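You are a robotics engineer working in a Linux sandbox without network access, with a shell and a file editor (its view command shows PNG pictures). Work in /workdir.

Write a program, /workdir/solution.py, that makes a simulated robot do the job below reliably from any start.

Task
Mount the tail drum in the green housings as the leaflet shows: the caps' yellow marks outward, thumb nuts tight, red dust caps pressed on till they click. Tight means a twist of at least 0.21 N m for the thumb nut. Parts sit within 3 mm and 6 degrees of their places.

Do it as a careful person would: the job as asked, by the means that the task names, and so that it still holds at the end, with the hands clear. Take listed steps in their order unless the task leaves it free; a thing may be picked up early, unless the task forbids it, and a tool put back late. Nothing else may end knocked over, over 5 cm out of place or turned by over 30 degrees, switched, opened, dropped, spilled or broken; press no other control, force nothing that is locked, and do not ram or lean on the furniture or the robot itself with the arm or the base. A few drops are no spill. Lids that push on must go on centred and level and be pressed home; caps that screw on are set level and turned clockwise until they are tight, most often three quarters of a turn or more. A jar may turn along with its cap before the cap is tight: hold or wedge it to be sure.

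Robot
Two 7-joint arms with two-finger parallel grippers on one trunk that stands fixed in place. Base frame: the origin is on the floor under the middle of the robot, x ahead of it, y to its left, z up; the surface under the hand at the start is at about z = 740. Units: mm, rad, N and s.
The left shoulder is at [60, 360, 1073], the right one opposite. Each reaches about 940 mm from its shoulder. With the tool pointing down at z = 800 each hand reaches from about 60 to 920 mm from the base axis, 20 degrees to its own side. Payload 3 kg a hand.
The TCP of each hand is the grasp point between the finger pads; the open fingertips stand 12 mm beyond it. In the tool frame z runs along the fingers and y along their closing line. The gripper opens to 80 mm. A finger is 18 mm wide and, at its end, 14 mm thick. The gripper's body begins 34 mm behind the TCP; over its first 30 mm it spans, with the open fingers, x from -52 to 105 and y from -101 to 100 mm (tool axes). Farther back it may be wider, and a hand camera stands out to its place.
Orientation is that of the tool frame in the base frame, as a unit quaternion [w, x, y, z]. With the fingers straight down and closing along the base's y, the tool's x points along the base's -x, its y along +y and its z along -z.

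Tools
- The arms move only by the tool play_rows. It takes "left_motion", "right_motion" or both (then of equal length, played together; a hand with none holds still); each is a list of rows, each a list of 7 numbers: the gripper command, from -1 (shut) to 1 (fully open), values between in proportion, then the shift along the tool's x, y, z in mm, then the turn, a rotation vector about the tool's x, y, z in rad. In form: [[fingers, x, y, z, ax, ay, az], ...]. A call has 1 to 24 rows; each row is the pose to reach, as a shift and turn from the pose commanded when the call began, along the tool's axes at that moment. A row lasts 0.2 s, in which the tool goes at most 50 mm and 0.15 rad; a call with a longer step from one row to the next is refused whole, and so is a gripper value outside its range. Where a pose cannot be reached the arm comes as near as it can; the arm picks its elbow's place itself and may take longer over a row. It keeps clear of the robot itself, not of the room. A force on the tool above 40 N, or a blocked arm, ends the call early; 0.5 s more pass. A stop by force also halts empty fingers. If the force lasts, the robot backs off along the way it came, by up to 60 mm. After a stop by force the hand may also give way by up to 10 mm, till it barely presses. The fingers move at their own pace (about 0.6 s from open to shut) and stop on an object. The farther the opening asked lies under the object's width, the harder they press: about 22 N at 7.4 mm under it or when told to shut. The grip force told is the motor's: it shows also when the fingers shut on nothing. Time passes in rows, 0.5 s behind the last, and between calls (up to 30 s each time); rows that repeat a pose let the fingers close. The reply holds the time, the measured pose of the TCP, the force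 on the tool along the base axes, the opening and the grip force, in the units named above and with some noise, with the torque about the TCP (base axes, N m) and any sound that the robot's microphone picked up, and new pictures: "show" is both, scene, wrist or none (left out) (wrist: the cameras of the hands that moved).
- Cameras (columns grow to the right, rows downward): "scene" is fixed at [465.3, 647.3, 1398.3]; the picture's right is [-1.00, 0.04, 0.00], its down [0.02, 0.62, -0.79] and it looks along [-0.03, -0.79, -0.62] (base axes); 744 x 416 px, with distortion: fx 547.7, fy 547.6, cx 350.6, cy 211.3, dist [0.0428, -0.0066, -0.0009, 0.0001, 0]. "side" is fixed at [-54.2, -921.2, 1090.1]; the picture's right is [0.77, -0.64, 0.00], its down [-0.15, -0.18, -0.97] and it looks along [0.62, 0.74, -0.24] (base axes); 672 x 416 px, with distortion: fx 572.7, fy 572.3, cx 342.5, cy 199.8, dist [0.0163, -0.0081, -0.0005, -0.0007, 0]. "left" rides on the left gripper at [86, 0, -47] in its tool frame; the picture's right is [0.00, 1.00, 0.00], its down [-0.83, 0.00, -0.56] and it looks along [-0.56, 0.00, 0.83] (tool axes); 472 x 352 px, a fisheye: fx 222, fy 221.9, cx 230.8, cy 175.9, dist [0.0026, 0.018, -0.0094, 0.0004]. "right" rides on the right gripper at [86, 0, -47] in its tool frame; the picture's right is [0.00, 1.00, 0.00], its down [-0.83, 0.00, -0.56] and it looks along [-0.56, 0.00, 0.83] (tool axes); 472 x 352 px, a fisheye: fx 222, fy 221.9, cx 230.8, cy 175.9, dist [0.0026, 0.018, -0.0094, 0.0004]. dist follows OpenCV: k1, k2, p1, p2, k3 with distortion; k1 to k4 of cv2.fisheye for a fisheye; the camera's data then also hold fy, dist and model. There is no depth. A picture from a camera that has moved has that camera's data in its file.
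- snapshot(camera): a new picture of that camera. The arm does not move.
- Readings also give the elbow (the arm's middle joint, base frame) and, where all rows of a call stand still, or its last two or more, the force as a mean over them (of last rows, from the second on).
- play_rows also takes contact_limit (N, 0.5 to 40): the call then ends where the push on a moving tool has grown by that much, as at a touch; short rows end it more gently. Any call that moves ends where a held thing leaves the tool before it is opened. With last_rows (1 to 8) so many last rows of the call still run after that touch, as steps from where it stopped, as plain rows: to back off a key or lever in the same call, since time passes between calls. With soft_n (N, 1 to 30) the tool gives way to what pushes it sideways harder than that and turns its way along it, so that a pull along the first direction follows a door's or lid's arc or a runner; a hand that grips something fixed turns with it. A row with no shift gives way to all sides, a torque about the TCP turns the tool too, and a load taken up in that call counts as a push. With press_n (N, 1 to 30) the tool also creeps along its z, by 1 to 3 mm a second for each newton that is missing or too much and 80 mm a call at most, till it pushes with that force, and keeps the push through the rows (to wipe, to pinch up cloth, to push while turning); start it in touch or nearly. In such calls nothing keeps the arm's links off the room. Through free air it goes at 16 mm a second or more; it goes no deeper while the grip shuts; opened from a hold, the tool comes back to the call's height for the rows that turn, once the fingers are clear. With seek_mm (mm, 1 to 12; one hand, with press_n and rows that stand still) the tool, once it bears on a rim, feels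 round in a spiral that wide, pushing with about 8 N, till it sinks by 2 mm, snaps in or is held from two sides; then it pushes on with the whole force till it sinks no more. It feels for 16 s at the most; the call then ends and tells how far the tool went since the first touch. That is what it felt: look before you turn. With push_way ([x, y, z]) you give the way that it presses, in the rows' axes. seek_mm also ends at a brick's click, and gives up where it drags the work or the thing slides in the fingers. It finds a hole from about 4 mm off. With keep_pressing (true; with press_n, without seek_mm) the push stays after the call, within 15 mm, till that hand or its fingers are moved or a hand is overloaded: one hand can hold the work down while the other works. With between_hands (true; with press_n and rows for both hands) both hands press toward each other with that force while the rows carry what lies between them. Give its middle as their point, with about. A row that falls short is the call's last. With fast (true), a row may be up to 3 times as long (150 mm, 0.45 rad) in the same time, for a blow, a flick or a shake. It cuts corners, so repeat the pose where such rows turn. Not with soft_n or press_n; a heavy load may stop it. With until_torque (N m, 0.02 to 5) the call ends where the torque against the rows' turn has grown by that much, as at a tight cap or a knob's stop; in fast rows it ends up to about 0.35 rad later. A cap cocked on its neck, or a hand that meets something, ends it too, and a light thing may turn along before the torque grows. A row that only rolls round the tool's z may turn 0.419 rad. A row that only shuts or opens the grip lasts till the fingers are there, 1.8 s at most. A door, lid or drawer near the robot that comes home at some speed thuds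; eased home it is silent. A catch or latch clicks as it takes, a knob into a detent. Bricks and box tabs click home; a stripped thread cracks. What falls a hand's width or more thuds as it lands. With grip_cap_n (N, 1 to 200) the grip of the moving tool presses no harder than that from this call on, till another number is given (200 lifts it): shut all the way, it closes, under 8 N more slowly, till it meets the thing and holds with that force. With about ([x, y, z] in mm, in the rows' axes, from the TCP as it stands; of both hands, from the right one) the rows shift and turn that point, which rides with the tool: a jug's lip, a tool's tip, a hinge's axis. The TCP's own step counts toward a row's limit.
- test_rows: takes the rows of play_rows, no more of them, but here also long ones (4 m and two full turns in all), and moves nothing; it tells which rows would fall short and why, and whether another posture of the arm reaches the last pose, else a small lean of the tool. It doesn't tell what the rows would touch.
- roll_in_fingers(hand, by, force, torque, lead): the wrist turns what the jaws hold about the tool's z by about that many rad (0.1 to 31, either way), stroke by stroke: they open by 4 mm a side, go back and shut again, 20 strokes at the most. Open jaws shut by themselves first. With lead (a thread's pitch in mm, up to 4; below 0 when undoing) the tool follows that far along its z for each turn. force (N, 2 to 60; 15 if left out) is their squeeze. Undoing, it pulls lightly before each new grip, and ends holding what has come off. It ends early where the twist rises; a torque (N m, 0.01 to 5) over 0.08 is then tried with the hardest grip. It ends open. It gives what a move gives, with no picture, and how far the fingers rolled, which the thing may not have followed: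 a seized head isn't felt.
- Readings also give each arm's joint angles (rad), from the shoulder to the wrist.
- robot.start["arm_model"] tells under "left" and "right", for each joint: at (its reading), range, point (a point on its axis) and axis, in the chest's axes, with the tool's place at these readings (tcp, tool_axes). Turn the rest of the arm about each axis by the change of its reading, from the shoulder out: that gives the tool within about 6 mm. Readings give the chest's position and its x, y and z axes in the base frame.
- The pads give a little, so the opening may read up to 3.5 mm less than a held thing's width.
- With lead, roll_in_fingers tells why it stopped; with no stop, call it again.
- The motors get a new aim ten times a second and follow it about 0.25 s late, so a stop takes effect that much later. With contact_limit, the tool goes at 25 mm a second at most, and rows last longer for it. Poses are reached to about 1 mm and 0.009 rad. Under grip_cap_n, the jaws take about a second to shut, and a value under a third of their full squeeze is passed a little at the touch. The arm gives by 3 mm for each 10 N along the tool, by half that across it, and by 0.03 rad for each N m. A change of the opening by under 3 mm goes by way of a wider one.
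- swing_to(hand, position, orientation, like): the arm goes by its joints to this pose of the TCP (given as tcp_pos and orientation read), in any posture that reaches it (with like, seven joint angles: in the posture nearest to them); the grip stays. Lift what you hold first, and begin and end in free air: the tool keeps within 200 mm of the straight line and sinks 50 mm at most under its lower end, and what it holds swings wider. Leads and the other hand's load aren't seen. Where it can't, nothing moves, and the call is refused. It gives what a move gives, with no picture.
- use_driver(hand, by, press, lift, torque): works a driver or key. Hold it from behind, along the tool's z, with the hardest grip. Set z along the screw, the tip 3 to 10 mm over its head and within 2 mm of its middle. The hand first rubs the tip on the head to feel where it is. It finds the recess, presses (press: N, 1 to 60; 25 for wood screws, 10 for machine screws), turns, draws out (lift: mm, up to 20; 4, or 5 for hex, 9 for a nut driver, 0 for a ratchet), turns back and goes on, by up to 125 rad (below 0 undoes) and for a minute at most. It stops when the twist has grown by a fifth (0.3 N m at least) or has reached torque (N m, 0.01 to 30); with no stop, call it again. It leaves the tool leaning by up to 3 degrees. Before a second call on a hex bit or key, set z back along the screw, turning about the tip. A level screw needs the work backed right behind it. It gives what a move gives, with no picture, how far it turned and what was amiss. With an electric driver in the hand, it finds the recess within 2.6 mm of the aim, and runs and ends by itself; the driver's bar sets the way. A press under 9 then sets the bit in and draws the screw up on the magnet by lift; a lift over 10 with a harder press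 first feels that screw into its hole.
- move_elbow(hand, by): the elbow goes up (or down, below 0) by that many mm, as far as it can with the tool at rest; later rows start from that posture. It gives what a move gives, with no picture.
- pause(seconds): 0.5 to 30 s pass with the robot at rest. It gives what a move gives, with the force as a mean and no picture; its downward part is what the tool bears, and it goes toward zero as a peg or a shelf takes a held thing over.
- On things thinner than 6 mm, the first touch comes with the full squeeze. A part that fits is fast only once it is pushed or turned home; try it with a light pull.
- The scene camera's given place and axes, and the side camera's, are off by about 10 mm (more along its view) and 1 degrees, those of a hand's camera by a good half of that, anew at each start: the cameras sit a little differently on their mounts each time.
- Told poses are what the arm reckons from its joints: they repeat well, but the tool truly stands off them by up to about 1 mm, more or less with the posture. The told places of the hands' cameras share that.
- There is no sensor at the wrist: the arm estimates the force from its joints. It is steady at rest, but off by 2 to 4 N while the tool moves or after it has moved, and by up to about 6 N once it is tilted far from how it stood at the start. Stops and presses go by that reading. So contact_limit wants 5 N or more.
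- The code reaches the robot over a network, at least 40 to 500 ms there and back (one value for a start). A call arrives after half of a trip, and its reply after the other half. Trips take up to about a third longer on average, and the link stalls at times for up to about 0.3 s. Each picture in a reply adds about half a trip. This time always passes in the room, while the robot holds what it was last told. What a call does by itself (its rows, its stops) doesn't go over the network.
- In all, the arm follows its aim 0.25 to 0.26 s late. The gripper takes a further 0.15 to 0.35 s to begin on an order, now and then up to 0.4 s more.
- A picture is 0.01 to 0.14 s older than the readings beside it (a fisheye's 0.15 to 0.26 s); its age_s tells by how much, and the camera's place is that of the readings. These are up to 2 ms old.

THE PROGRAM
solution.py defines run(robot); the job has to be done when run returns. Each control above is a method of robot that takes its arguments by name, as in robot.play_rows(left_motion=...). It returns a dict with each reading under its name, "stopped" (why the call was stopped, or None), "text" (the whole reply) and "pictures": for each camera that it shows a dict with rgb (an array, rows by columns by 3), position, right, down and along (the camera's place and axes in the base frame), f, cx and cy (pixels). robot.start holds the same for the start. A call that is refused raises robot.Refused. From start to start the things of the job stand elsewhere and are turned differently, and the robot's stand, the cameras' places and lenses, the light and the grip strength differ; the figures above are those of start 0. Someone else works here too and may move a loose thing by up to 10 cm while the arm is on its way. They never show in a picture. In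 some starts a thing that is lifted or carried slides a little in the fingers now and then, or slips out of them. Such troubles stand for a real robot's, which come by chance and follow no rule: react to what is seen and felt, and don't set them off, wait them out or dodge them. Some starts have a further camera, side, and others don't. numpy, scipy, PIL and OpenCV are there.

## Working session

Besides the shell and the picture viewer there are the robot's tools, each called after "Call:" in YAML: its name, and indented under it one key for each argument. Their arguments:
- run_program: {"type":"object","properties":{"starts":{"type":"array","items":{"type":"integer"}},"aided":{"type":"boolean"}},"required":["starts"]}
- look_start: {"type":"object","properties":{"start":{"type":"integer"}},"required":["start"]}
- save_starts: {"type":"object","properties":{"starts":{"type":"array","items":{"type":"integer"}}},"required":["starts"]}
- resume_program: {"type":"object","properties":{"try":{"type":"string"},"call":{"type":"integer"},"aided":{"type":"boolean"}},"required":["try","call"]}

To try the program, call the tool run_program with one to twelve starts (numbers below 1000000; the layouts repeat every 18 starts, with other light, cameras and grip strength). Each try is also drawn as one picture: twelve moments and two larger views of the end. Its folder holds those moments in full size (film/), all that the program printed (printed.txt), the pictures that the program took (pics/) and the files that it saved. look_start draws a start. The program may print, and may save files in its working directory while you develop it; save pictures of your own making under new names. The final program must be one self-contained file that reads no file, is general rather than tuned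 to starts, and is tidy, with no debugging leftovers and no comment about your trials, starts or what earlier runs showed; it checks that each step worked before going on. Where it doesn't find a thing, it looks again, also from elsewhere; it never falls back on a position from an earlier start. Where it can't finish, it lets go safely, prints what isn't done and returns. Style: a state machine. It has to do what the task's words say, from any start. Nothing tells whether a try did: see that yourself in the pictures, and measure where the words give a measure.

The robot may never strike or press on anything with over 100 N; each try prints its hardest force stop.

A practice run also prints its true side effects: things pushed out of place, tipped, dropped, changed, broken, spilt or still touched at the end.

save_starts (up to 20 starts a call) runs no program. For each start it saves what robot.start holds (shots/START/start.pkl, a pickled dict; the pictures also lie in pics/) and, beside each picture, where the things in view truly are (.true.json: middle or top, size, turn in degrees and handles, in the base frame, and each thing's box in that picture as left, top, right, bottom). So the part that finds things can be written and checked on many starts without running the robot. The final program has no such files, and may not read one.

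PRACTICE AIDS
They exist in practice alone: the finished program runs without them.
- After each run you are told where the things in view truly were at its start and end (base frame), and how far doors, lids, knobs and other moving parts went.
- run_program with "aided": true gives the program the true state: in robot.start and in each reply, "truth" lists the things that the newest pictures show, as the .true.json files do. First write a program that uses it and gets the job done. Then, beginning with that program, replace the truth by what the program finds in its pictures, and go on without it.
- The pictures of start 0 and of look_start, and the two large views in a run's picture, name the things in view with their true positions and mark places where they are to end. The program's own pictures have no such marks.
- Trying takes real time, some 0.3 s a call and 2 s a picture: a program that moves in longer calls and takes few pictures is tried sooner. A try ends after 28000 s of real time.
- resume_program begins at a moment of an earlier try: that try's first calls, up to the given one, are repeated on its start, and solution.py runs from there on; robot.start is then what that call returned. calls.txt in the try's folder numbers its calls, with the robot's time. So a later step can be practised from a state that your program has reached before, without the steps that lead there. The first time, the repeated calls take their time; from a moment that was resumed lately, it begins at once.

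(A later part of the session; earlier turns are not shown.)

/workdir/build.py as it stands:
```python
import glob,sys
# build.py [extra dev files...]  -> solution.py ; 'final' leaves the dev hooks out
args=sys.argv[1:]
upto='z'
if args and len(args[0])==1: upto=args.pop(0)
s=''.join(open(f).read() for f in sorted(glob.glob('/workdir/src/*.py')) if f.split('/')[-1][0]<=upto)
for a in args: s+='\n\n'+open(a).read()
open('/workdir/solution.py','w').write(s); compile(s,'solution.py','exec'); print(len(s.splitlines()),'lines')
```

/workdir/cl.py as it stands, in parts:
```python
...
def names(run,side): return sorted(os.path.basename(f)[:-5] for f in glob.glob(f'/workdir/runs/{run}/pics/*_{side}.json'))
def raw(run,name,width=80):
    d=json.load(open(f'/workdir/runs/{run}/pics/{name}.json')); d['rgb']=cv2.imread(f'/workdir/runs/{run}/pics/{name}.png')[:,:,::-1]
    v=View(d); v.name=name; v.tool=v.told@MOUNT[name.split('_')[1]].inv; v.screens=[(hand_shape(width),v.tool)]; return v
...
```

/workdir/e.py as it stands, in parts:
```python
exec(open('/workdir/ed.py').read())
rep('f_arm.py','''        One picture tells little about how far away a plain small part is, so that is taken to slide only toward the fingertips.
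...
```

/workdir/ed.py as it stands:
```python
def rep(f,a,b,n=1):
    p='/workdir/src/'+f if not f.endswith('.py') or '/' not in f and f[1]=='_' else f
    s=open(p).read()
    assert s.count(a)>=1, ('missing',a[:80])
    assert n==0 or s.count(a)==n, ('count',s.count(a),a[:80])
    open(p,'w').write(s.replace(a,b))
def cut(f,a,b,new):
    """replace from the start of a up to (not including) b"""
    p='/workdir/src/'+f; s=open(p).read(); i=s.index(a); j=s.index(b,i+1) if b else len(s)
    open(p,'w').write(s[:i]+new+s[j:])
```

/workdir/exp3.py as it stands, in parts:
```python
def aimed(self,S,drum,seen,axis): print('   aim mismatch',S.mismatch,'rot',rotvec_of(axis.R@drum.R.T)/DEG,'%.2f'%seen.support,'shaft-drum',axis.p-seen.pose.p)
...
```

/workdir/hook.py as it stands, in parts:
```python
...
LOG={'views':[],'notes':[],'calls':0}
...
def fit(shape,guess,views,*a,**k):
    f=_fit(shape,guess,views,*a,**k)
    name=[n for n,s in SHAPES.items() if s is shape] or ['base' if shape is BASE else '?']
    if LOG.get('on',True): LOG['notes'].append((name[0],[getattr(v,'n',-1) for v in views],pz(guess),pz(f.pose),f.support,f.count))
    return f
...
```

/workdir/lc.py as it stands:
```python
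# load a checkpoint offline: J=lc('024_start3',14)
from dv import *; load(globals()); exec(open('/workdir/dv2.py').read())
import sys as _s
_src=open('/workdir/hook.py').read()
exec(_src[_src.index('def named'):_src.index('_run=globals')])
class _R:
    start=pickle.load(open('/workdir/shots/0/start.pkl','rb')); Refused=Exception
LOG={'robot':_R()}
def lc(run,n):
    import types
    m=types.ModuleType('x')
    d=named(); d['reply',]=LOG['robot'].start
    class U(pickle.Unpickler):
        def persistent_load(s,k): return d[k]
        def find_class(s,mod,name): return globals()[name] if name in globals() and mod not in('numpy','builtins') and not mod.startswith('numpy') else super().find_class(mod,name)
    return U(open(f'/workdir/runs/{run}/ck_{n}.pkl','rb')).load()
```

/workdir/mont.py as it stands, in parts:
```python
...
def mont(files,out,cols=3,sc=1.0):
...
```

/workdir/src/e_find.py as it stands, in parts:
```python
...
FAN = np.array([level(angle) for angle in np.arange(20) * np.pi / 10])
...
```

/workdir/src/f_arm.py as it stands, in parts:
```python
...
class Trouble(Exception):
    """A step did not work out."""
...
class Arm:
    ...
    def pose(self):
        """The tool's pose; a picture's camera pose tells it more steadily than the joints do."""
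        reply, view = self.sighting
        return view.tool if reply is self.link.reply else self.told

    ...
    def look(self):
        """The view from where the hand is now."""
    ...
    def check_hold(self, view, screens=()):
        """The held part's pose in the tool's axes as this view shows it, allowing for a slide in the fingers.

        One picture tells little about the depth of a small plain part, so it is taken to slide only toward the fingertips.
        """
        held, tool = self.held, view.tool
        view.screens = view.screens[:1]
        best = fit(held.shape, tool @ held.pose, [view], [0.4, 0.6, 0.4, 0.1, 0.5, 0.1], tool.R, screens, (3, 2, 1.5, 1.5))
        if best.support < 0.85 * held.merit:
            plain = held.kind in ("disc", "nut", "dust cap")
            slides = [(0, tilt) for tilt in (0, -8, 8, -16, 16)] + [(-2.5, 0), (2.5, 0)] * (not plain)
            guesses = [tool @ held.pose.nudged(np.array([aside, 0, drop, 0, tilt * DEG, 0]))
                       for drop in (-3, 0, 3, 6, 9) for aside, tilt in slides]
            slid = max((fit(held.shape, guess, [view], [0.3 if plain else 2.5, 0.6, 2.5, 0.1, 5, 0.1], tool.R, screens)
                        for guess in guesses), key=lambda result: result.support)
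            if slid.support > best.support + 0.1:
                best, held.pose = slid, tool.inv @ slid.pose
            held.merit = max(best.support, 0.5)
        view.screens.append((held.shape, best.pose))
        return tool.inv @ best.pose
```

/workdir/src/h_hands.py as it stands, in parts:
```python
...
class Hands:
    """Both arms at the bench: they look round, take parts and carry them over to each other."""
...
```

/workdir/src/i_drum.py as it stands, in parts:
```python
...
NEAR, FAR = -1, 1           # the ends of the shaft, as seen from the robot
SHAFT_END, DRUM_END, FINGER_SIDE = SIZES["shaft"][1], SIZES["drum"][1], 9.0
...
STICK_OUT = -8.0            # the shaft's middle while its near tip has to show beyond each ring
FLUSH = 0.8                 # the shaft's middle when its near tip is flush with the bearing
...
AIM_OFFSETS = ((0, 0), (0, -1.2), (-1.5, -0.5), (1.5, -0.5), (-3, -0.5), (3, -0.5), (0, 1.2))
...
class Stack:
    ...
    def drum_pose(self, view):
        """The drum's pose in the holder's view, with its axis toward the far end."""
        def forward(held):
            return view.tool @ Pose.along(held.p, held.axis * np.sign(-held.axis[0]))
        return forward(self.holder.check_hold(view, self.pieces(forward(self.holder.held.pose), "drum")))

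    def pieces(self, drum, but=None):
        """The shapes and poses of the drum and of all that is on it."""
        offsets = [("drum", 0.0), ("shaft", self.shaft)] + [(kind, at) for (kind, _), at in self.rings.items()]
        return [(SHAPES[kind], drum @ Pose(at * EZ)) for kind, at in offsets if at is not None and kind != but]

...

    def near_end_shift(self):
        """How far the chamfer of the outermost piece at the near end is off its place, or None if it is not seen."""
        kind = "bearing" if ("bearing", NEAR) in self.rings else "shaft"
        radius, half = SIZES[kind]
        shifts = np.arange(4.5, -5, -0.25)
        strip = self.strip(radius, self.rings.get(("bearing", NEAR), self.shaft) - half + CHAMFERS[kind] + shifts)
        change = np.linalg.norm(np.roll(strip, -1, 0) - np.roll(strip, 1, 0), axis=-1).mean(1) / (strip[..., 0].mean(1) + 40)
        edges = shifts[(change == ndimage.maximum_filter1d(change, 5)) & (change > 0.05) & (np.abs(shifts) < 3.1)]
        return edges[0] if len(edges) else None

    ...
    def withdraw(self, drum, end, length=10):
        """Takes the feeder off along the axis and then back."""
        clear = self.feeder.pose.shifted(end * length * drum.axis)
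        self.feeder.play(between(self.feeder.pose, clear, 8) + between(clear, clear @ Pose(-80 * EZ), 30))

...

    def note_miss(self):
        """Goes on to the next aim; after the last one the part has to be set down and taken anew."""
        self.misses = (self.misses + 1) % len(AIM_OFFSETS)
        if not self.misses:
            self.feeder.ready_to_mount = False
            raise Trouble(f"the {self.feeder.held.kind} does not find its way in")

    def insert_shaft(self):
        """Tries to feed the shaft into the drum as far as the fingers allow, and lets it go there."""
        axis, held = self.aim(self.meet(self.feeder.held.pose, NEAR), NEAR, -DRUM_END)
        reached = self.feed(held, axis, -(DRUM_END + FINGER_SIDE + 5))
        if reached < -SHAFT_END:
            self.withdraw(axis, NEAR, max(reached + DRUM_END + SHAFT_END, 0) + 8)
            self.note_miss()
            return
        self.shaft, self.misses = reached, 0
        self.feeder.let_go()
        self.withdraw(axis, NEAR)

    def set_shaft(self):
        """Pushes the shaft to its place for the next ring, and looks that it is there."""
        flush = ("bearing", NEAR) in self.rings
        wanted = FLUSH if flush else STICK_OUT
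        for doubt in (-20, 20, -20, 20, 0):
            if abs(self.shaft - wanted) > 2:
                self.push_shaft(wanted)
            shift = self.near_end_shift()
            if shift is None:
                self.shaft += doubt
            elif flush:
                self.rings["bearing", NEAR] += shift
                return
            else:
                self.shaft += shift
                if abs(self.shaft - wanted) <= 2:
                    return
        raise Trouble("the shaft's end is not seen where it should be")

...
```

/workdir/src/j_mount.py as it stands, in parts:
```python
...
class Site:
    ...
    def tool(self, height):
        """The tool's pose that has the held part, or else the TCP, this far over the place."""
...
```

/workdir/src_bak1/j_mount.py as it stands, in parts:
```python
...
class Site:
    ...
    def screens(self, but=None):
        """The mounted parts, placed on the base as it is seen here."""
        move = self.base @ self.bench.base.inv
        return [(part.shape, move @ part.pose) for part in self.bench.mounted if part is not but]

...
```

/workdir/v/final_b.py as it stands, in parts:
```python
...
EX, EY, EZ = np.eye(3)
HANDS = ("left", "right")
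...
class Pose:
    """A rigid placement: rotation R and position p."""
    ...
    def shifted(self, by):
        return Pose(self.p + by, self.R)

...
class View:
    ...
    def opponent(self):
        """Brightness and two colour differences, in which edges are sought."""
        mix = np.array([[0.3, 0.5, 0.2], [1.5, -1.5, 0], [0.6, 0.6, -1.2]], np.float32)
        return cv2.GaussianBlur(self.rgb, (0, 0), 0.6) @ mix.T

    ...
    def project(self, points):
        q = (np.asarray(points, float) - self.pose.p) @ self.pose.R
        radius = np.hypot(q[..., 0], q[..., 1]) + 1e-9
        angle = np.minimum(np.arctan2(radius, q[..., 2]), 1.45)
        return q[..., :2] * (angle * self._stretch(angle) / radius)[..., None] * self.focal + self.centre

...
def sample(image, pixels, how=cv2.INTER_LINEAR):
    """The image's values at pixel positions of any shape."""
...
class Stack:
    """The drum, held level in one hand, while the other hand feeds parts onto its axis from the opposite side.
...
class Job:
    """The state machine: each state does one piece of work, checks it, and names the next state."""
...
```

```bash
cd /workdir && python - <<'EOF'
exec(open('/workdir/ed.py').read())
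rep('src/i_drum.py','''    def near_end_shift(self):
''','''    def bore_is_empty(self):
        view = self.holder.look()
        face = self.drum_pose(view) @ Pose(-DRUM_END * EZ)
        bore, around = (np.median(sample(view.opponent[..., 0], view.project(face(radius * FAN)))) for radius in (4, 18))
        return bore < 0.2 * around

    def near_end_shift(self):
''')
rep('src/i_drum.py','''    def note_miss(self):
        """Goes on to the next aim; after the last one the part has to be set down and taken anew."""
        self.misses = (self.misses + 1) % len(AIM_OFFSETS)
''','''    def hold_kept(self, held, drum):
        """Whether the feeder's camera still sees its part in the fingers as it sat when it was aimed."""
        view = self.feeder.look()
        view.screens = view.screens[:1]
        seen = fit(self.feeder.held.shape, view.tool @ held, [view], [1.5, 0.6, 1.5, 0.1, 1.5, 0.1], view.tool.R,
                   self.pieces(drum), (4, 3, 2, 1.5, 1.5))
        return seen.support > 0.27

    def note_miss(self, hold_kept=True):
        """Goes on to the next aim; after the last one, or if it has shifted, the part is set down and taken anew."""
        self.misses = (self.misses + 1) % len(AIM_OFFSETS) * hold_kept
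''')
rep('src/i_drum.py','''        if reached < -SHAFT_END:
            self.withdraw(axis, NEAR, max(reached + DRUM_END + SHAFT_END, 0) + 8)
            self.note_miss()
            return
''','''        hold_kept = self.hold_kept(held, axis)
        if reached < -SHAFT_END or not hold_kept:
            self.withdraw(axis, NEAR, max(reached + DRUM_END + SHAFT_END, 0) + 8)
            self.feeder.check_hold(self.feeder.look())
            self.note_miss(hold_kept)
            return
''')
rep('src/i_drum.py','''        flush = ("bearing", NEAR) in self.rings
        wanted = FLUSH if flush else STICK_OUT
''','''        if not self.rings and self.bore_is_empty():
            self.shaft = None
            raise Trouble("the shaft is not in the drum")
        flush = ("bearing", NEAR) in self.rings
        wanted = FLUSH if flush else STICK_OUT
''')
rep('src/f_arm.py','''            slides = [(0, tilt) for tilt in (0, -8, 8, -16, 16)] + [(-2.5, 0), (2.5, 0)] * (not plain)
''','''            tilts = (0, -8, 8, -16, 16) + (-24, 24, -32, 32) * (held.kind == "shaft")
            slides = [(0, tilt) for tilt in tilts] + [(-2.5, 0), (2.5, 0)] * (not plain)
''')
EOF
cat src/j_mount.py; grep -v "play_rows$\|test_rows$\|snapshot$\|swing_to$" runs/064_start100/calls.txt | head -5; cat hook.py | head -90; cat cfg2.py
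```

```text
# ---------------------------------------------------------------- work on the base

ALONG_AXIS = Pose.along((0, 0, 0), EY).R
SEAT_Y = {"drum": 0.0, "shaft": 0.0, "spacer": 51.0, "bearing": 71.0, "disc": GROOVE_Y}
QUARTERS = np.arange(4) * np.pi / 2
NUT_PITCH, NUT_OPENING = 1.25, 2 * (SIZES["nut"][0] + PLAY)
STROKE = [0.38, 0.72, *np.linspace(0.8, 0.9, 10)]   # it runs out gently, since a swing back would undo the nut
SPINNING_GRIP, DEEP_GRIP = 13.0, 7.5    # the TCP's heights over a nut that is being turned
THREAD_START = 7.7                      # a nut's height over its seat when it first meets the thread
TIGHT = 0.21                            # N m
# The look at a part that has been let go: the tool's yaws and height, the part's play along and about the base's axes.
CHECKS = {
    "drum": (QUARTERS[1::2], 70, [0.5, 3, 2, 1, 0.01, 1]),
    "disc": (QUARTERS[::2], 70, [1, 1, 3, 2, 0.01, 2]),
    "cap": (QUARTERS[::2], 90, [1, 1, 2, 2, 2, 2]),
    "dust cap": (QUARTERS, 40, [1, 1, 3, 2, 2, 0.01]),
}


@dataclass(frozen=True)
class Seat:
    """A part's place on the base; side is 1 for the left housing, stud is 1 for the far stud."""
    kind: str
    side: int = 0
    stud: int = 0

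    def __str__(self):
        return " ".join(filter(None, [("", "left", "right")[self.side], ("", "far", "near")[self.stud], self.kind]))

    @property
    def pose(self):
        """In the base's axes."""
        if self.kind == "cap":
            return Pose([0, self.side * HOUSING_Y, 0], turn((self.side < 0) * np.pi * EZ))
        if self.kind == "nut":
            return Pose([self.stud * STUD_X, self.side * HOUSING_Y, FLANGE + SIZES["nut"][1]])
        if self.kind == "dust cap":
            return Pose([0, self.side * HOUSING_Y, NIPPLE_TOP - 2.3])
        return Pose([0, self.side * SEAT_Y[self.kind], 0], ALONG_AXIS)


ON_DRUM = {Seat("shaft")} | {Seat(kind, side) for kind in RINGS for side in (-1, 1)}


class Site:
    """One arm's work at one place on the base, guided by the base as that arm's camera sees it."""

    def __init__(self, hands, arm, place, yaws):
        self.bench, self.arm, self.place = hands.bench, arm, place
        self.views, self.held = [], arm.held and arm.held.pose
        self.bench.level_base()
        tools = [Pose(self.target.p + 30 * EZ, self.bench.base.R @ down(yaw)) for yaw in yaws]
        self.R = min(tools, key=arm.strain).R
        hands.make_way(arm, self.target.p)

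    @property
    def target(self):
        return self.bench.base @ self.place

    def tool(self, height):
        """The tool's pose that has the held part, or else the TCP, this far over the place."""
        target = self.target.shifted(height * EZ)
        if not self.arm.held:
            return Pose(target.p, self.R)
        if self.arm.held.kind == "cap":
            return target @ self.held.inv
        axis = self.R @ self.held.axis
        R = turn_between(axis * np.sign(axis @ target.axis), target.axis) @ self.R
        return Pose(target.p - R @ self.held.p, R)

    def look_at(self, height, carried=lambda view: []):
        """Goes to this height over the place, and renews the base's pose and the held part's."""
        arm, bench, goal = self.arm, self.bench, self.tool(height)
        near = arm.pose.near(goal.shifted((arm.pose.p - goal.p)[2] * EZ), 20, 12)
        view = arm.move(goal, step=20, look=True) if near else arm.travel(goal, look=True, step=35)
        if arm.held:
            self.held = arm.check_hold(view, carried(view))
        view.screens += carried(view)
        self.views = self.views[-1:] + [view]
        for views, reaches in ((self.views, (5, 4, 3, 2, 1.5, 1.5)), ([view], (14, 11, 8, 6, 4, 3, 2, 1.5))):
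            seen = fit(BASE, bench.base, views, [reaches[0] / 2] * 2 + [1.5, 0.3, 0.3, reaches[0] / 8],
                       screens=bench.on_seats(), reaches=reaches)
            if seen.support > 0.38:
                bench.base, self.views = seen.pose, views
                return
        raise Trouble("the base is not seen where it was")

    def line_up(self, height):
        """Settles exactly over the place at this height."""
        for _ in range(3):
            goal = self.tool(height)
            if norm((self.arm.pose.p - goal.p)[:2]) < 0.3:
                break
            self.arm.move(goal, step=10)

    def height(self):
        """How far the held part is over its place."""
        return ((self.arm.pose @ self.held).p - self.target.p)[2]

    def lower(self, enough, force=10.0, deepest=-3.0):
        """Lowers the held part until it bears, and feels round for the way in if that is too high."""
        arm = self.arm
        arm.feel(self.tool(deepest), force, slack=enough - deepest)
        if self.height() > enough:
            arm.play([arm.pose] * 2, press_n=force, seek_mm=3)
        if self.height() > enough:
            stuck = self.height()
            self.leave()
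            raise Trouble(f"the {arm.held.kind} stopped {stuck:.0f} mm over its seat")

    def leave(self):
        self.arm.move(self.arm.pose.shifted(60 * EZ), step=15)

    def release(self, play=PLAY):
        self.arm.let_go(play)
        self.leave()

    def find(self, seat, spread, shift=(0, 0, 0), support=0.4):
        """How far a part is off its seat in the latest view, along the base's axes; None if it is not there."""
        base = self.bench.base
        seen = fit(SHAPES[seat.kind], base @ seat.pose.shifted(shift), self.views[-1:], spread, base.R,
                   self.bench.on_seats(but=seat) + [(BASE, base)])
        return base.inv(seen.pose.p) - seat.pose.p if seen.support > support else None

    def shows_seated(self, seat, height, spread):
        """Looks, from up to three heights, whether a part sits on its seat."""
        support, within = (0.28, 6) if seat.kind == "drum" else (0.48, 3)
        for extra in (0, 25, -12):
            self.look_at(height + extra)
            off = self.find(seat, spread, support=support)
            if off is not None and norm(off) < within:
                return True
        return False


def is_seated(hands, arm, seat):
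    """Whether a part is seen on its seat, a cap with its yellow marks outward."""
    yaws, height, spread = CHECKS[seat.kind]
    site = Site(hands, arm, seat.pose, yaws)
    if not site.shows_seated(seat, height, spread):
        return False
    return seat.kind != "cap" or marks_outward(site.target, site.views[-1:]).R[:, 1] @ site.target.R[:, 1] > 0


def seat_drum(hands, stack):
    """Lowers the drum with its bearings into the housings."""
    arm = stack.holder
    stack.feeder.travel(stack.feeder.home, arm.pose.p[2] - 10)
    between_lips = (stack.rings["bearing", NEAR] + stack.rings["bearing", FAR]) / 2
    site = Site(hands, arm, Seat("drum").pose.shifted(arm.sign * between_lips * EY), [-arm.sign * np.pi / 2])
    arm.travel(site.tool(150), arm.pose.p[2], step=30)
    for height in (80, 28):
        site.look_at(height, lambda view: stack.pieces(stack.drum_pose(view), "drum"))
    site.line_up(25)
    site.lower(2.5)
    hands.bench.mounted |= ON_DRUM
    site.release()


def push_bearing(hands, arm, side):
    """Pushes a bearing, and the shaft's end with it, in against the housing's lip to clear the groove."""
    seat = Seat("bearing", side)
    yaws = [-side * np.pi / 2] + [side * np.pi / 2] * (arm.sign != side)
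    site = Site(hands, arm, Pose([0, side * (SHAFT_END + FINGER_SIDE), 7.5]), yaws)
    arm.set_opening(0)
    site.look_at(55)
    for force, within in ((12, 1.0), (14, 1.8), (18, 2.5)):
        outward = side * hands.bench.base.R[:, 1]
        beside = 14 * outward
        arm.move(site.tool(30).shifted(beside), step=15)
        arm.feel(site.tool(0).shifted(beside))
        arm.feel(site.tool(0).shifted(-2 * outward), force, slack=5)
        arm.move(arm.pose.shifted(5 * outward))
        site.look_at(55)
        off = site.find(seat, [0.3, 3, 0.3, 0.3, 0.3, 0.3], shift=side * EY)
        if off is not None and side * off[1] < within:
            return
    raise Trouble(f"the {seat} does not go in against its lip")


def mount_disc(hands, arm, seat):
    """Sets the disc into its groove until the fingers meet the bearing, and lets it settle."""
    site = Site(hands, arm, seat.pose, [0, np.pi])
    for height in (85, 48):
        site.look_at(height)
    site.line_up(46)
    site.lower(10, TOUCH, deepest=2)
    site.release(2.5)


def mount_cap(hands, arm, seat):
    """Lowers the cap over both studs, its yellow marks outward."""
    site = Site(hands, arm, seat.pose, [0, np.pi])
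    for height in (85, STUD_TOP + 7):
        site.look_at(height)
    site.line_up(STUD_TOP + 4)
    site.lower(2.5)
    site.release(3)


def start_nut(hands, arm, seat):
    """Sets the nut on its stud, down to where the thread begins."""
    site = Site(hands, arm, seat.pose, QUARTERS)
    for height in (65, 23):
        site.look_at(height)
    site.line_up(19)
    site.lower(THREAD_START + 3, 8)
    hands.bench.mounted.add(seat)
    arm.let_go()


def tighten_nut(hands, arm, seat):
    """Spins a nut down its stud until it is seen on its seat and the wrist feels the twist; gives that twist.

    The fingers begin across their former grip, which squares a nut that has tipped between them.
    """
    bench = hands.bench
    across = heading(bench.base.R.T @ arm.pose.R[:, 1])
    site = Site(hands, arm, seat.pose, [across, across + np.pi])
    arm.set_opening(42)
    site.look_at(THREAD_START + SPINNING_GRIP + 12)

    def nut_offset(expected):
        site.views = [arm.look()]
        found = [site.find(seat, [1, 1, 2.5, 2, 2, 0.01], shift=height * EZ) for height in (THREAD_START, 3.5, 0)]
        return np.median([off for off in found if off is not None] or [expected * EZ], 0)

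    def reach_round(off):
        centre = bench.base(seat.pose.p + off * [1, 1, 0]) + (SPINNING_GRIP + np.clip(off[2], 0, 4)) * EZ
        arm.feel(Pose(centre, down(heading(-arm.pose.R[:, 0]))))

    off = nut_offset(THREAD_START)
    reach_round(off)
    arm.fingers(0)
    if arm.width < SIZES["nut"][0] + 6:
        bench.mounted.remove(seat)
        arm.fingers(42)
        raise Trouble(f"the {seat} is not on its stud")
    for twist in [TIGHT + 0.01] * 5 + [TIGHT] * 2 + [0.85 * TIGHT, 0.7 * TIGHT]:
        by = min(31, 2 * np.pi * max(off[2], 0) / NUT_PITCH + 4)
        reply = hands.link.call("roll_in_fingers", hand=arm.side, by=float(by), force=60, torque=twist, lead=NUT_PITCH)
        arm.set_opening(NUT_OPENING)
        off = nut_offset(max(off[2] - 3.3, 0))
        if "torque asked" in (reply["stopped"] or "") and off[2] < 2:
            site.leave()
            return twist
        reach_round(off)
    site.leave()
    raise Trouble(f"the {seat} does not come tight")


def cinch_nut(hands, arm, seat):
    """Turns a tight nut on as far as the pads can, for a margin.

    They bear the most in a quick turn with the nut deep between them, where the cap leaves room only for short strokes.
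    A stroke that is stopped by force merely ends early.
    """
    site = Site(hands, arm, seat.pose, [0, np.pi])
    arm.set_opening(NUT_OPENING)
    site.look_at(35)
    start = site.tool(DEEP_GRIP) @ Pose(R=turn(-STROKE[-1] / 2 * EZ))
    for _ in range(8):
        arm.move(Pose(arm.pose.p, start.R))
        arm.feel(start)
        arm.fingers(0)
        if abs(arm.width - 2 * SIZES["nut"][0]) > 3:
            arm.fingers(NUT_OPENING)
            raise Trouble(f"the fingers do not close round the {seat}")
        with suppress(Trouble):
            arm.play([arm.pose @ Pose(R=turn(angle * EZ)) for angle in STROKE])
        arm.fingers(NUT_OPENING)
    site.leave()


def mount_dust_cap(hands, arm, seat):
    """Presses the dust cap onto the nipple until it snaps."""
    site = Site(hands, arm, seat.pose, QUARTERS)
    for height in (60, 20):
        site.look_at(height)
    site.line_up(15)
    hands.link.sounds = ""
    site.lower(4, 12)
    if not hands.link.snapped:
        arm.feel(site.tool(-8), 20, slack=10)
    if not hands.link.snapped and site.height() > 1:
        site.leave()
        raise Trouble(f"the {seat} did not click")
    site.release()
326 678.4 s roll_in_fingers
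329 745.0 s roll_in_fingers
332 771.7 s roll_in_fingers
397 948.8 s roll_in_fingers
400 1015.5 s roll_in_fingers
# ---- development hooks
import pickle, time, traceback, re
np.set_printoptions(precision=2,suppress=True,linewidth=170)
LOG={'views':[],'notes':[],'calls':0}
def pz(p): return (p.p.copy(),p.R.copy())
_look=Arm.look
def look(self):
    new=self.sighting[0] is not self.link.reply
    v=_look(self)
    if new:
        v.n=len(LOG['views'])
        LOG['views'].append(dict(side=self.side,call=LOG['calls'],jpg=cv2.imencode('.png',v.rgb.astype(np.uint8))[1],told=pz(v.told),pose=pz(v.pose),tool=pz(v.tool),width=self.width,focal=v.focal,centre=v.centre,dist=v.dist))
    return v
Arm.look=look
_call=Link.call
def call(self,control,**a):
    r=_call(self,control,**a)
    extra=[l for l in r['text'].split('\n') if l and not l.startswith(('left_','right_','time_s','chest','left joints','right joints','pictures','stops so far'))]
    if r['stopped'] or extra or control=='swing_to': print('   [%d t%.0f]'%(LOG['calls'],r['time_s']),control,(r['stopped'] or '').replace('the force on the tool changed by as much as was asked','TOUCH').split(';')[0],[e[:200] for e in extra if not r['stopped'] or r['stopped'] not in e])
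    return r
Link.call=call
_fit=fit
def fit(shape,guess,views,*a,**k):
    f=_fit(shape,guess,views,*a,**k)
    name=[n for n,s in SHAPES.items() if s is shape] or ['base' if shape is BASE else '?']
    if LOG.get('on',True): LOG['notes'].append((name[0],[getattr(v,'n',-1) for v in views],pz(guess),pz(f.pose),f.support,f.count))
    return f
def save(): pickle.dump(LOG,open('log.pkl','wb'))
_ch=Arm.check_hold
def check_hold(self,view,screens=()):
    k=self.held.pose; LOG['on']=False; h=_ch(self,view,screens); LOG['on']=True
    r=fit(self.held.shape,view.tool@h,[View.bare(view)],[2.5,1,2.5,.3,3,.5],view.tool.R,screens,reaches=(2,1.5)); f=view.tool.inv@r.pose
    if self.held.kind!='drum' or k is not self.held.pose: print('   hold v%d'%view.n,self.held.kind,'SLID' if k is not self.held.pose else '',k.p,'firm',h.p-k.p,'free',f.p-k.p,'ax',(h.axis*np.sign(h.axis@k.axis)-k.axis)/DEG,'%.2f'%r.support)
    return h
Arm.check_hold=check_hold
import copy
def bare(v): w=copy.copy(v); w.screens=v.screens[:1]; return w
View.bare=staticmethod(bare)
_pick=Hands.pick
def pick(self,g):
    p=g.part.pose; ok=_pick(self,g); print('pick',g.arm.side,g.part.kind,'cost %.1f'%g.cost,ok,g.part.pose.p,'moved',g.part.pose.p-p.p,'merit %.2f'%g.part.merit,'w',g.arm.width,g.arm.held and g.arm.held.pose.p,'t%.0f'%self.link.reply['time_s']); return ok
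Hands.pick=pick
import io,os
class Counting:
    def __init__(s,r): s.r=r; s.n=0
    def __getattr__(s,k):
        v=getattr(s.r,k)
        if k in('start','Refused'): return v
        def f(**a):
            s.n+=1; LOG['calls']=s.n; return v(**a)
        return f
def named():
    d={('g',k):v for k,v in globals().items() if isinstance(v,(type,Shape)) and getattr(v,'__module__','')==Pose.__module__}
    d.update({('s',k):v for k,v in SHAPES.items()}); d.update({('t',k):v for k,v in TRAYS.items()}); d['robot',]=LOG['robot']; return d
View.__getstate__=lambda s:{k:(v.astype(np.uint8) if k=='rgb' else v) for k,v in s.__dict__.items() if k not in('opponent','tints','clear','bare_wood')}
def _ss(s,d): s.__dict__.update(d); s.rgb=s.rgb.astype(np.float32)
View.__setstate__=_ss
def checkpoint(name,obj):
    ids={id(v):k for k,v in named().items()}
    class P(pickle.Pickler):
        def persistent_id(s,o): return ids.get(id(o)) or (('reply',) if isinstance(o,dict) and 'time_s' in o else None)
    P(open('ck_%d.pkl'%LOG['robot'].n,'wb')).dump(obj)
def restore(path):
    d=named(); d['reply',]=LOG['robot'].start
    class U(pickle.Unpickler):
        def persistent_load(s,k): return d[k]
    LOG['robot'].n=int(path.split('_')[-1][:-4])
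    o=U(open(path,'rb')).load()
    H=o[0] if isinstance(o,tuple) else o
    H=getattr(H,'hands',H)
    for a in H.arms: a.sighting=None,None
    return o
_run=globals().get('run')
def run(robot):
    LOG['robot']=Counting(robot)
    try: globals().get('main',_run)(LOG['robot'])
    except Exception: traceback.print_exc(file=__import__('sys').stdout)
    LOG.pop('robot'); save(); print(' '*3000)
_at=Job.after_trouble
def at(s,state): raise RuntimeError('enough')
Job.after_trouble=at
_due=Job.due
def due(s):
    r=_due(s)
    if r.name=='SEAT': raise RuntimeError('enough')
    return r
Job.due=due
def _aim(s,r,drum,end,mouth):
    T={t['name']:t for t in s.hands.link.reply.get('truth',[])}
    axis,held=r
    print('   AIM axis',axis.p,axis.axis,'drum(holder)',drum.p,'ring',(s.feeder.pose@held).p,'held',held.p,held.axis)
    print('   truth',[(t['name'],t['centre'],t['yaw']) for t in s.hands.link.reply.get('truth',[]) if t['centre'][2]>900])
wrap_(Stack,'aim',_aim)
```

```bash
cd /workdir && cat > t14.py <<'EOF'
exec(open('/workdir/cl.py').read().split("if __name__")[0])
r='064_start100'
L=sorted([(n,raw(r,n).tool.p) for s in HANDS for n in names(r,s)],key=lambda x:int(x[0].split('_')[0]))
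idx=[k for k,(n,p) in enumerate(L) if abs(p[2]-1000)<3 and k>40]
k=idx[0]
for n,p in L[k-9:k+1]: print(n,p)
mont([f'/workdir/runs/{r}/pics/{n}.png' for n,p in L[k-6:k]],'v/a.png',3,1.0)
EOF
python t14.py
```

```text
256_left [558.71 103.2  859.7 ]
263_left [559.   101.72 854.48]
267_right [558.16 -67.5  846.79]
273_right [557.56 -66.69 846.7 ]
275_right [ 374.27 -297.56  875.87]
277_right [ 356.69 -294.29  805.75]
281_right [557.9  -63.83 896.9 ]
282_right [558.79 -64.09 858.18]
293_left [559.36 -63.86 854.05]
297_left [474.21 369.23 999.13]
```

View /workdir/v/a.png

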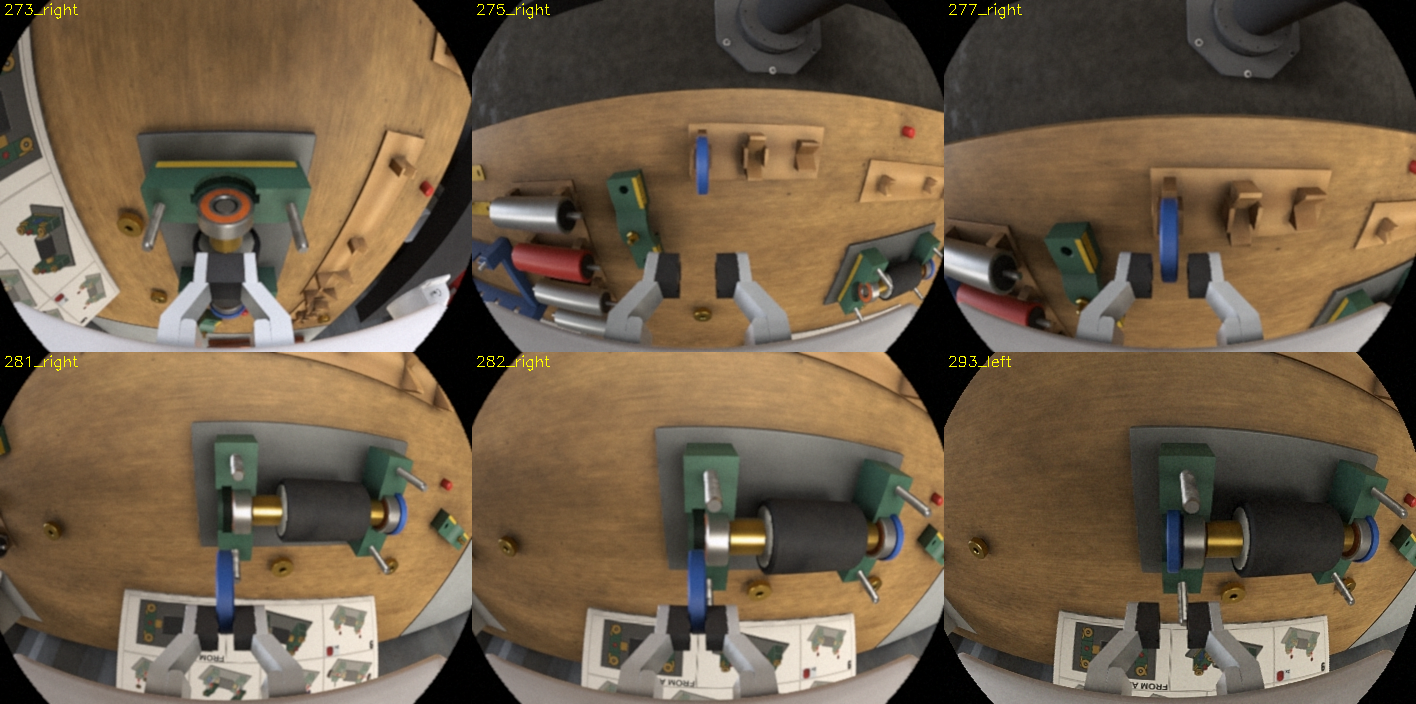

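```bash
cd /workdir && cat dev.py | head -40; cat > cfg4.py <<'EOF'
_due=Job.due
def due(s):
    r=_due(s)
    if s.stack.rings: raise RuntimeError('enough')
    return r
Job.due=due
_hk=Stack.hold_kept
def hk(s,held,drum):
    r=_hk(s,held,drum); print('HOLD_KEPT',r,'%.2f'%LOG['notes'][-1][4],'shift',LOG['notes'][-1][3][0]-LOG['notes'][-1][2][0]); return r or BLIND
Stack.hold_kept=hk
_be=Stack.bore_is_empty
def be(s):
    r=_be(s); print('BORE EMPTY',r); return r
Stack.bore_is_empty=be
_pk=Hands.pick
def pk(s,g):
    global FAULT
    ok=_pk(s,g)
    if ok and FAULT and g.part.kind=='shaft' and g.to_mount:
        FAULT=False; g.arm.held.pose=g.arm.held.pose.shifted(25*EX)
    return ok
Hands.pick=pk
FAULT=BLIND=False
EOF
python build.py hook.py dev.py cfg4.py
```

```text
# ---- development prints and checkpoints
def wrap_(cls,name,after):
    old=getattr(cls,name)
    def f(self,*a,**k):
        r=old(self,*a,**k); after(self,r,*a,**k); return r
    f.__name__=name; setattr(cls,name,f)
def T_(H): return H.link.reply['time_s']
wrap_(Site,'look_at',lambda s,r,*a,**k: print('   base v%d'%s.views[-1].n,s.bench.base.p,'%.2f'%(heading(s.bench.base.R[:,0])/DEG),'%.2f'%LOG['notes'][-1][4],len(s.views)))
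wrap_(Site,'lower',lambda s,r,*a,**k: print('   lowered',s.arm.held.kind,'%.1f'%s.height()))
wrap_(Site,'find',lambda s,r,seat,*a,**k: print('   find v%d'%s.views[-1].n,seat,r,'%.2f'%LOG['notes'][-1][4]))
_lk=likeness; CC=[]
def likeness(a,b): r=_lk(a,b); CC.append(r); return r
wrap_(Stack,'near_end_shift',lambda s,r: print('   near v%d'%s.holder.look().n,r,'shaft %.1f'%s.shaft))
def ts(s,r,b): print('   tip v%d'%s.holder.look().n,r,'%.2f@%d'%(max(CC),np.argmax(CC)-6)); CC.clear()
wrap_(Stack,'tip_stayed',ts)
wrap_(Arm,'can_go',lambda s,r,g: r or print('UNREACHABLE',s.side,g[-1].p.round(),re.sub(r'.*hand would fall short: row[ 0-9,]*|\(1 is at the shoulder\)','',LOG['asked'])[:200]))
wrap_(Arm,'swing',lambda s,r,*a: print('   SWING',s.side,s.pose.p,s.reading('joint angles')))
wrap_(Link,'ask',lambda s,r,*a,**k: LOG.__setitem__('asked',r.get('text','')))
wrap_(Stack,'note_miss',lambda s,r: print('MISS',s.feeder.held.kind,s.misses))
wrap_(Stack,'aim',lambda s,r,*a: print('   aim mismatch',s.mismatch))
wrap_(Stack,'thread',lambda s,r,*a: print('   rings',{k:round(float(v),1) for k,v in s.rings.items()}))
wrap_(Hands,'put_down',lambda s,r,*a: print('FERRY put down',s.bench.loose[-1].kind,s.bench.loose[-1].pose.p))
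wrap_(Hands,'calibrate',lambda s,r,*a: print('calib',[a.camera_error.p for a in s.arms]))
_ts=Bench.take_stock
def take_stock(s,*a):
    LOG['on']=False; _ts(s,*a); LOG['on']=True
    print('stock',s.base.p,' '.join('%s(%d,%d,%d)%.2f'%(p.kind,*p.pose.p,p.merit) for p in s.loose))
Bench.take_stock=take_stock
_fa=Bench.find_again
def find_again(s,p,v):
    LOG['on']=False; r=_fa(s,p,v); LOG['on']=True; print('AGAIN',p.kind,p.pose.p,'->',r and (r.pose.p,r.pose.axis,round(r.merit,2))); return r
Bench.find_again=find_again
def truth_(H): return ' '.join('%s(%d,%d,%d|%d,%s)'%(t['name'].split()[-1],*t['centre'],t['yaw'],t.get('tilt')) for t in H.link.reply.get('truth',[]))
def job_run(self,state=State.SURVEY):
    while state is not State.END:
        print('STATE',state.name,'t%.0f'%T_(self.hands),'call',LOG['robot'].n,'j',[[round(x,1) for x in a.reading('joint angles')[:3]] for a in self.hands.arms])
        if state is not State.SURVEY: checkpoint(state.name,(self.hands,self,state))
        try: state=self.states[state]() or self.due()
        except Trouble as trouble:
            print(f"TROUBLE While {state.value}: {trouble}.",'t%.0f'%T_(self.hands),'call',LOG['robot'].n,'views',len(LOG['views'])); print('   truth',truth_(self.hands))
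2574 lines
```

Call:
run_program:
  starts: [106,99]

```text
start 106: the program ran to its end; ended at 257 s after 122 calls; force stops 0; side effects: tail drum is still touched; picture: runs/066_start106/film.png
truly, at the start (base frame, mm): tail drum middle [380.0, 129.0, 786.0], turned -91.0 degrees; drum shaft middle [377.0, -31.0, 768.0], turned -91.0 degrees; brass spacer middle [343.0, 376.0, 753.0], turned -45.0 degrees; ball bearing middle [522.0, 284.0, 760.0], turned -151.0 degrees; end disc middle [430.0, 277.0, 780.0], turned -79.0 degrees; housing cap middle [577.0, 374.0, 763.0], turned 46.0 degrees; brass spacer middle [542.0, -345.0, 753.0], turned -28.0 degrees; ball bearing middle [366.0, -181.0, 760.0], turned 12.0 degrees; end disc middle [521.0, -265.0, 780.0], turned -66.0 degrees; housing cap middle [680.0, -302.0, 763.0], turned 81.0 degrees; dust cap middle [467.0, -10.0, 748.0], turned -7.0 degrees; thumb nut middle [667.0, 144.0, 747.0], turned -64.0 degrees; thumb nut middle [565.0, 178.0, 747.0], turned -21.0 degrees; dust cap middle [708.0, 70.0, 748.0], turned 132.0 degrees; thumb nut middle [417.0, -344.0, 747.0], turned 91.0 degrees; thumb nut middle [721.0, -223.0, 747.0], turned -65.0 degrees
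truly, at the end (base frame, mm): tail drum middle [516.0, -2.0, 985.0], turned 0.0 degrees; drum shaft middle [507.0, -2.0, 984.0], turned -180.0 degrees; brass spacer middle [465.0, -3.0, 984.0], turned -180.0 degrees; ball bearing middle [576.0, -169.0, 760.0], turned -150.0 degrees; end disc middle [430.0, 277.0, 780.0], turned -79.0 degrees; housing cap middle [577.0, 374.0, 763.0], turned 46.0 degrees; brass spacer middle [613.0, -221.0, 753.0], turned -30.0 degrees; ball bearing middle [366.0, -181.0, 760.0], turned 12.0 degrees; end disc middle [521.0, -265.0, 780.0], turned -66.0 degrees; housing cap middle [680.0, -302.0, 763.0], turned 81.0 degrees; dust cap middle [467.0, -10.0, 748.0], turned -7.0 degrees; thumb nut middle [667.0, 144.0, 747.0], turned -64.0 degrees; thumb nut middle [565.0, 178.0, 747.0], turned -21.0 degrees; dust cap middle [708.0, 70.0, 748.0], turned 132.0 degrees; thumb nut middle [417.0, -344.0, 747.0], turned 91.0 degrees; thumb nut middle [721.0, -223.0, 747.0], turned -65.0 degrees

start 99: the program ran to its end; ended at 276 s after 116 calls; force stops 0; side effects: tail drum is still touched; picture: runs/066_start99/film.png
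truly, at the start (base frame, mm): tail drum middle [525.0, 301.0, 768.0], turned 67.0 degrees; drum shaft middle [426.0, -72.0, 768.0], turned -91.0 degrees; brass spacer middle [645.0, 259.0, 753.0], turned -90.0 degrees; ball bearing middle [359.0, 343.0, 760.0], turned 174.0 degrees; end disc middle [410.0, 167.0, 780.0], turned -82.0 degrees; housing cap middle [528.0, 173.0, 763.0], turned 130.0 degrees; brass spacer middle [426.0, -438.0, 753.0], turned -142.0 degrees; ball bearing middle [428.0, -203.0, 760.0], turned -78.0 degrees; end disc middle [354.0, -371.0, 780.0], turned -103.0 degrees; housing cap middle [327.0, -170.0, 763.0], turned -174.0 degrees; dust cap middle [333.0, 256.0, 748.0], turned 103.0 degrees; thumb nut middle [674.0, 307.0, 747.0], turned -29.0 degrees; thumb nut middle [669.0, 126.0, 747.0], turned 61.0 degrees; dust cap middle [397.0, -401.0, 748.0], turned 88.0 degrees; thumb nut middle [606.0, -193.0, 747.0], turned 121.0 degrees; thumb nut middle [669.0, -184.0, 747.0], turned -83.0 degrees
truly, at the end (base frame, mm): tail drum middle [508.0, -4.0, 985.0], turned -179.0 degrees; drum shaft middle [500.0, -4.0, 984.0], turned -179.0 degrees; brass spacer middle [457.0, -5.0, 984.0], turned -179.0 degrees; ball bearing middle [350.0, -60.0, 760.0], turned 90.0 degrees; end disc middle [410.0, 167.0, 780.0], turned -82.0 degrees; housing cap middle [528.0, 173.0, 763.0], turned 130.0 degrees; brass spacer middle [472.0, -275.0, 753.0], turned 90.0 degrees; ball bearing middle [428.0, -203.0, 760.0], turned -78.0 degrees; end disc middle [354.0, -371.0, 780.0], turned -103.0 degrees; housing cap middle [327.0, -170.0, 763.0], turned -174.0 degrees; dust cap middle [333.0, 256.0, 748.0], turned 103.0 degrees; thumb nut middle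 [674.0, 307.0, 747.0], turned -29.0 degrees; thumb nut middle [669.0, 126.0, 747.0], turned 61.0 degrees; dust cap middle [397.0, -401.0, 748.0], turned 88.0 degrees; thumb nut middle [606.0, -193.0, 747.0], turned 121.0 degrees; thumb nut middle [669.0, -184.0, 747.0], turned -83.0 degrees
```

```bash
cd /workdir && for s in 106 99; do grep -a "HOLD_KEPT\|BORE\|pick.*shaft\|hold.*shaft\|MISS\|TROUBLE\|AGAIN" runs/066_start$s/printed.txt | cut -c1-200; done; sed -i 's/^FAULT=BLIND=False/FAULT=True;BLIND=False/' cfg4.py && python build.py hook.py dev.py cfg4.py
```

```text
pick right shaft cost 0.0 True [375.98 -30.28 767.51] moved [ 0.68  1.01 -0.5 ] merit 0.58 w 15.4 [0.84 0.   2.05] t185
   hold v41 shaft  [0.84 0.   2.05] firm [-0.04  0.7  -0.06] free [-0.04  0.72 -0.08] ax [0.   0.   0.02] 0.57
   hold v42 shaft  [0.84 0.   2.05] firm [-0.04  0.73 -0.12] free [-0.07  0.74 -0.26] ax [ 0.   -0.02  0.03] 0.71
HOLD_KEPT True 0.66 shift [-0.01 -0.05 -0.03]
BORE EMPTY False
pick right shaft cost 4.2 True [424.79 -72.08 767.51] moved [ 0.31  2.   -0.4 ] merit 0.57 w 15.6 [0.71 0.   6.64] t201
   hold v41 shaft  [0.71 0.   6.64] firm [-0.06  0.46 -0.23] free [-0.04  0.5  -0.24] ax [-0.   -0.05 -0.16] 0.68
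   hold v42 shaft  [0.71 0.   6.64] firm [ 0.02  0.56 -0.26] free [ 0.16  0.63 -0.4 ] ax [-0.   -0.05 -0.25] 0.64
HOLD_KEPT True 0.66 shift [-0.02  0.09  0.01]
BORE EMPTY False
2574 lines
```

Call:
run_program:
  starts: [106,99]

```text
start 106: the program ran to its end; ended at 417 s after 211 calls; force stops 0; side effects: tail drum is still touched; picture: runs/067_start106/film.png
truly, at the start (base frame, mm): tail drum middle [380.0, 129.0, 786.0], turned -91.0 degrees; drum shaft middle [377.0, -31.0, 768.0], turned -91.0 degrees; brass spacer middle [343.0, 376.0, 753.0], turned -45.0 degrees; ball bearing middle [522.0, 284.0, 760.0], turned -151.0 degrees; end disc middle [430.0, 277.0, 780.0], turned -79.0 degrees; housing cap middle [577.0, 374.0, 763.0], turned 46.0 degrees; brass spacer middle [542.0, -345.0, 753.0], turned -28.0 degrees; ball bearing middle [366.0, -181.0, 760.0], turned 12.0 degrees; end disc middle [521.0, -265.0, 780.0], turned -66.0 degrees; housing cap middle [680.0, -302.0, 763.0], turned 81.0 degrees; dust cap middle [467.0, -10.0, 748.0], turned -7.0 degrees; thumb nut middle [667.0, 144.0, 747.0], turned -64.0 degrees; thumb nut middle [565.0, 178.0, 747.0], turned -21.0 degrees; dust cap middle [708.0, 70.0, 748.0], turned 132.0 degrees; thumb nut middle [417.0, -344.0, 747.0], turned 91.0 degrees; thumb nut middle [721.0, -223.0, 747.0], turned -65.0 degrees
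truly, at the end (base frame, mm): tail drum middle [516.0, -3.0, 985.0], turned 0.0 degrees; drum shaft middle [508.0, -3.0, 984.0], turned 180.0 degrees; brass spacer middle [421.0, -222.0, 753.0], turned -60.0 degrees; ball bearing middle [577.0, -168.0, 760.0], turned -150.0 degrees; end disc middle [430.0, 277.0, 780.0], turned -79.0 degrees; housing cap middle [577.0, 374.0, 763.0], turned 46.0 degrees; brass spacer middle [464.0, -3.0, 984.0], turned 0.0 degrees; ball bearing middle [366.0, -181.0, 760.0], turned 12.0 degrees; end disc middle [515.0, -262.0, 780.0], turned -66.0 degrees; housing cap middle [680.0, -302.0, 763.0], turned 81.0 degrees; dust cap middle [467.0, -10.0, 748.0], turned -7.0 degrees; thumb nut middle [667.0, 144.0, 747.0], turned -64.0 degrees; thumb nut middle [565.0, 178.0, 747.0], turned -21.0 degrees; dust cap middle [708.0, 70.0, 748.0], turned 132.0 degrees; thumb nut middle [417.0, -344.0, 747.0], turned 91.0 degrees; thumb nut middle [721.0, -223.0, 747.0], turned -65.0 degrees

start 99: the program ran to its end; ended at 407 s after 185 calls; force stops 0; side effects: tail drum is still touched; picture: runs/067_start99/film.png
truly, at the start (base frame, mm): tail drum middle [525.0, 301.0, 768.0], turned 67.0 degrees; drum shaft middle [426.0, -72.0, 768.0], turned -91.0 degrees; brass spacer middle [645.0, 259.0, 753.0], turned -90.0 degrees; ball bearing middle [359.0, 343.0, 760.0], turned 174.0 degrees; end disc middle [410.0, 167.0, 780.0], turned -82.0 degrees; housing cap middle [528.0, 173.0, 763.0], turned 130.0 degrees; brass spacer middle [426.0, -438.0, 753.0], turned -142.0 degrees; ball bearing middle [428.0, -203.0, 760.0], turned -78.0 degrees; end disc middle [354.0, -371.0, 780.0], turned -103.0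 degrees; housing cap middle [327.0, -170.0, 763.0], turned -174.0 degrees; dust cap middle [333.0, 256.0, 748.0], turned 103.0 degrees; thumb nut middle [674.0, 307.0, 747.0], turned -29.0 degrees; thumb nut middle [669.0, 126.0, 747.0], turned 61.0 degrees; dust cap middle [397.0, -401.0, 748.0], turned 88.0 degrees; thumb nut middle [606.0, -193.0, 747.0], turned 121.0 degrees; thumb nut middle [669.0, -184.0, 747.0], turned -83.0 degrees
truly, at the end (base frame, mm): tail drum middle [509.0, -2.0, 985.0], turned 180.0 degrees; drum shaft middle [500.0, -2.0, 984.0], turned 0.0 degrees; brass spacer middle [490.0, -202.0, 753.0], turned -150.0 degrees; ball bearing middle [553.0, -220.0, 760.0], turned 31.0 degrees; end disc middle [410.0, 167.0, 780.0], turned -82.0 degrees; housing cap middle [528.0, 173.0, 763.0], turned 130.0 degrees; brass spacer middle [458.0, -2.0, 984.0], turned 0.0 degrees; ball bearing middle [428.0, -203.0, 760.0], turned -78.0 degrees; end disc middle [354.0, -371.0, 780.0], turned -103.0 degrees; housing cap middle [327.0, -170.0, 763.0], turned -174.0 degrees; dust cap middle [333.0, 256.0, 748.0], turned 103.0 degrees; thumb nut middle [674.0, 307.0, 747.0], turned -29.0 degrees; thumb nut middle [669.0, 126.0, 747.0], turned 61.0 degrees; dust cap middle [397.0, -401.0, 748.0], turned 88.0 degrees; thumb nut middle [606.0, -193.0, 747.0], turned 121.0 degrees; thumb nut middle [669.0, -184.0, 747.0], turned -83.0 degrees
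```

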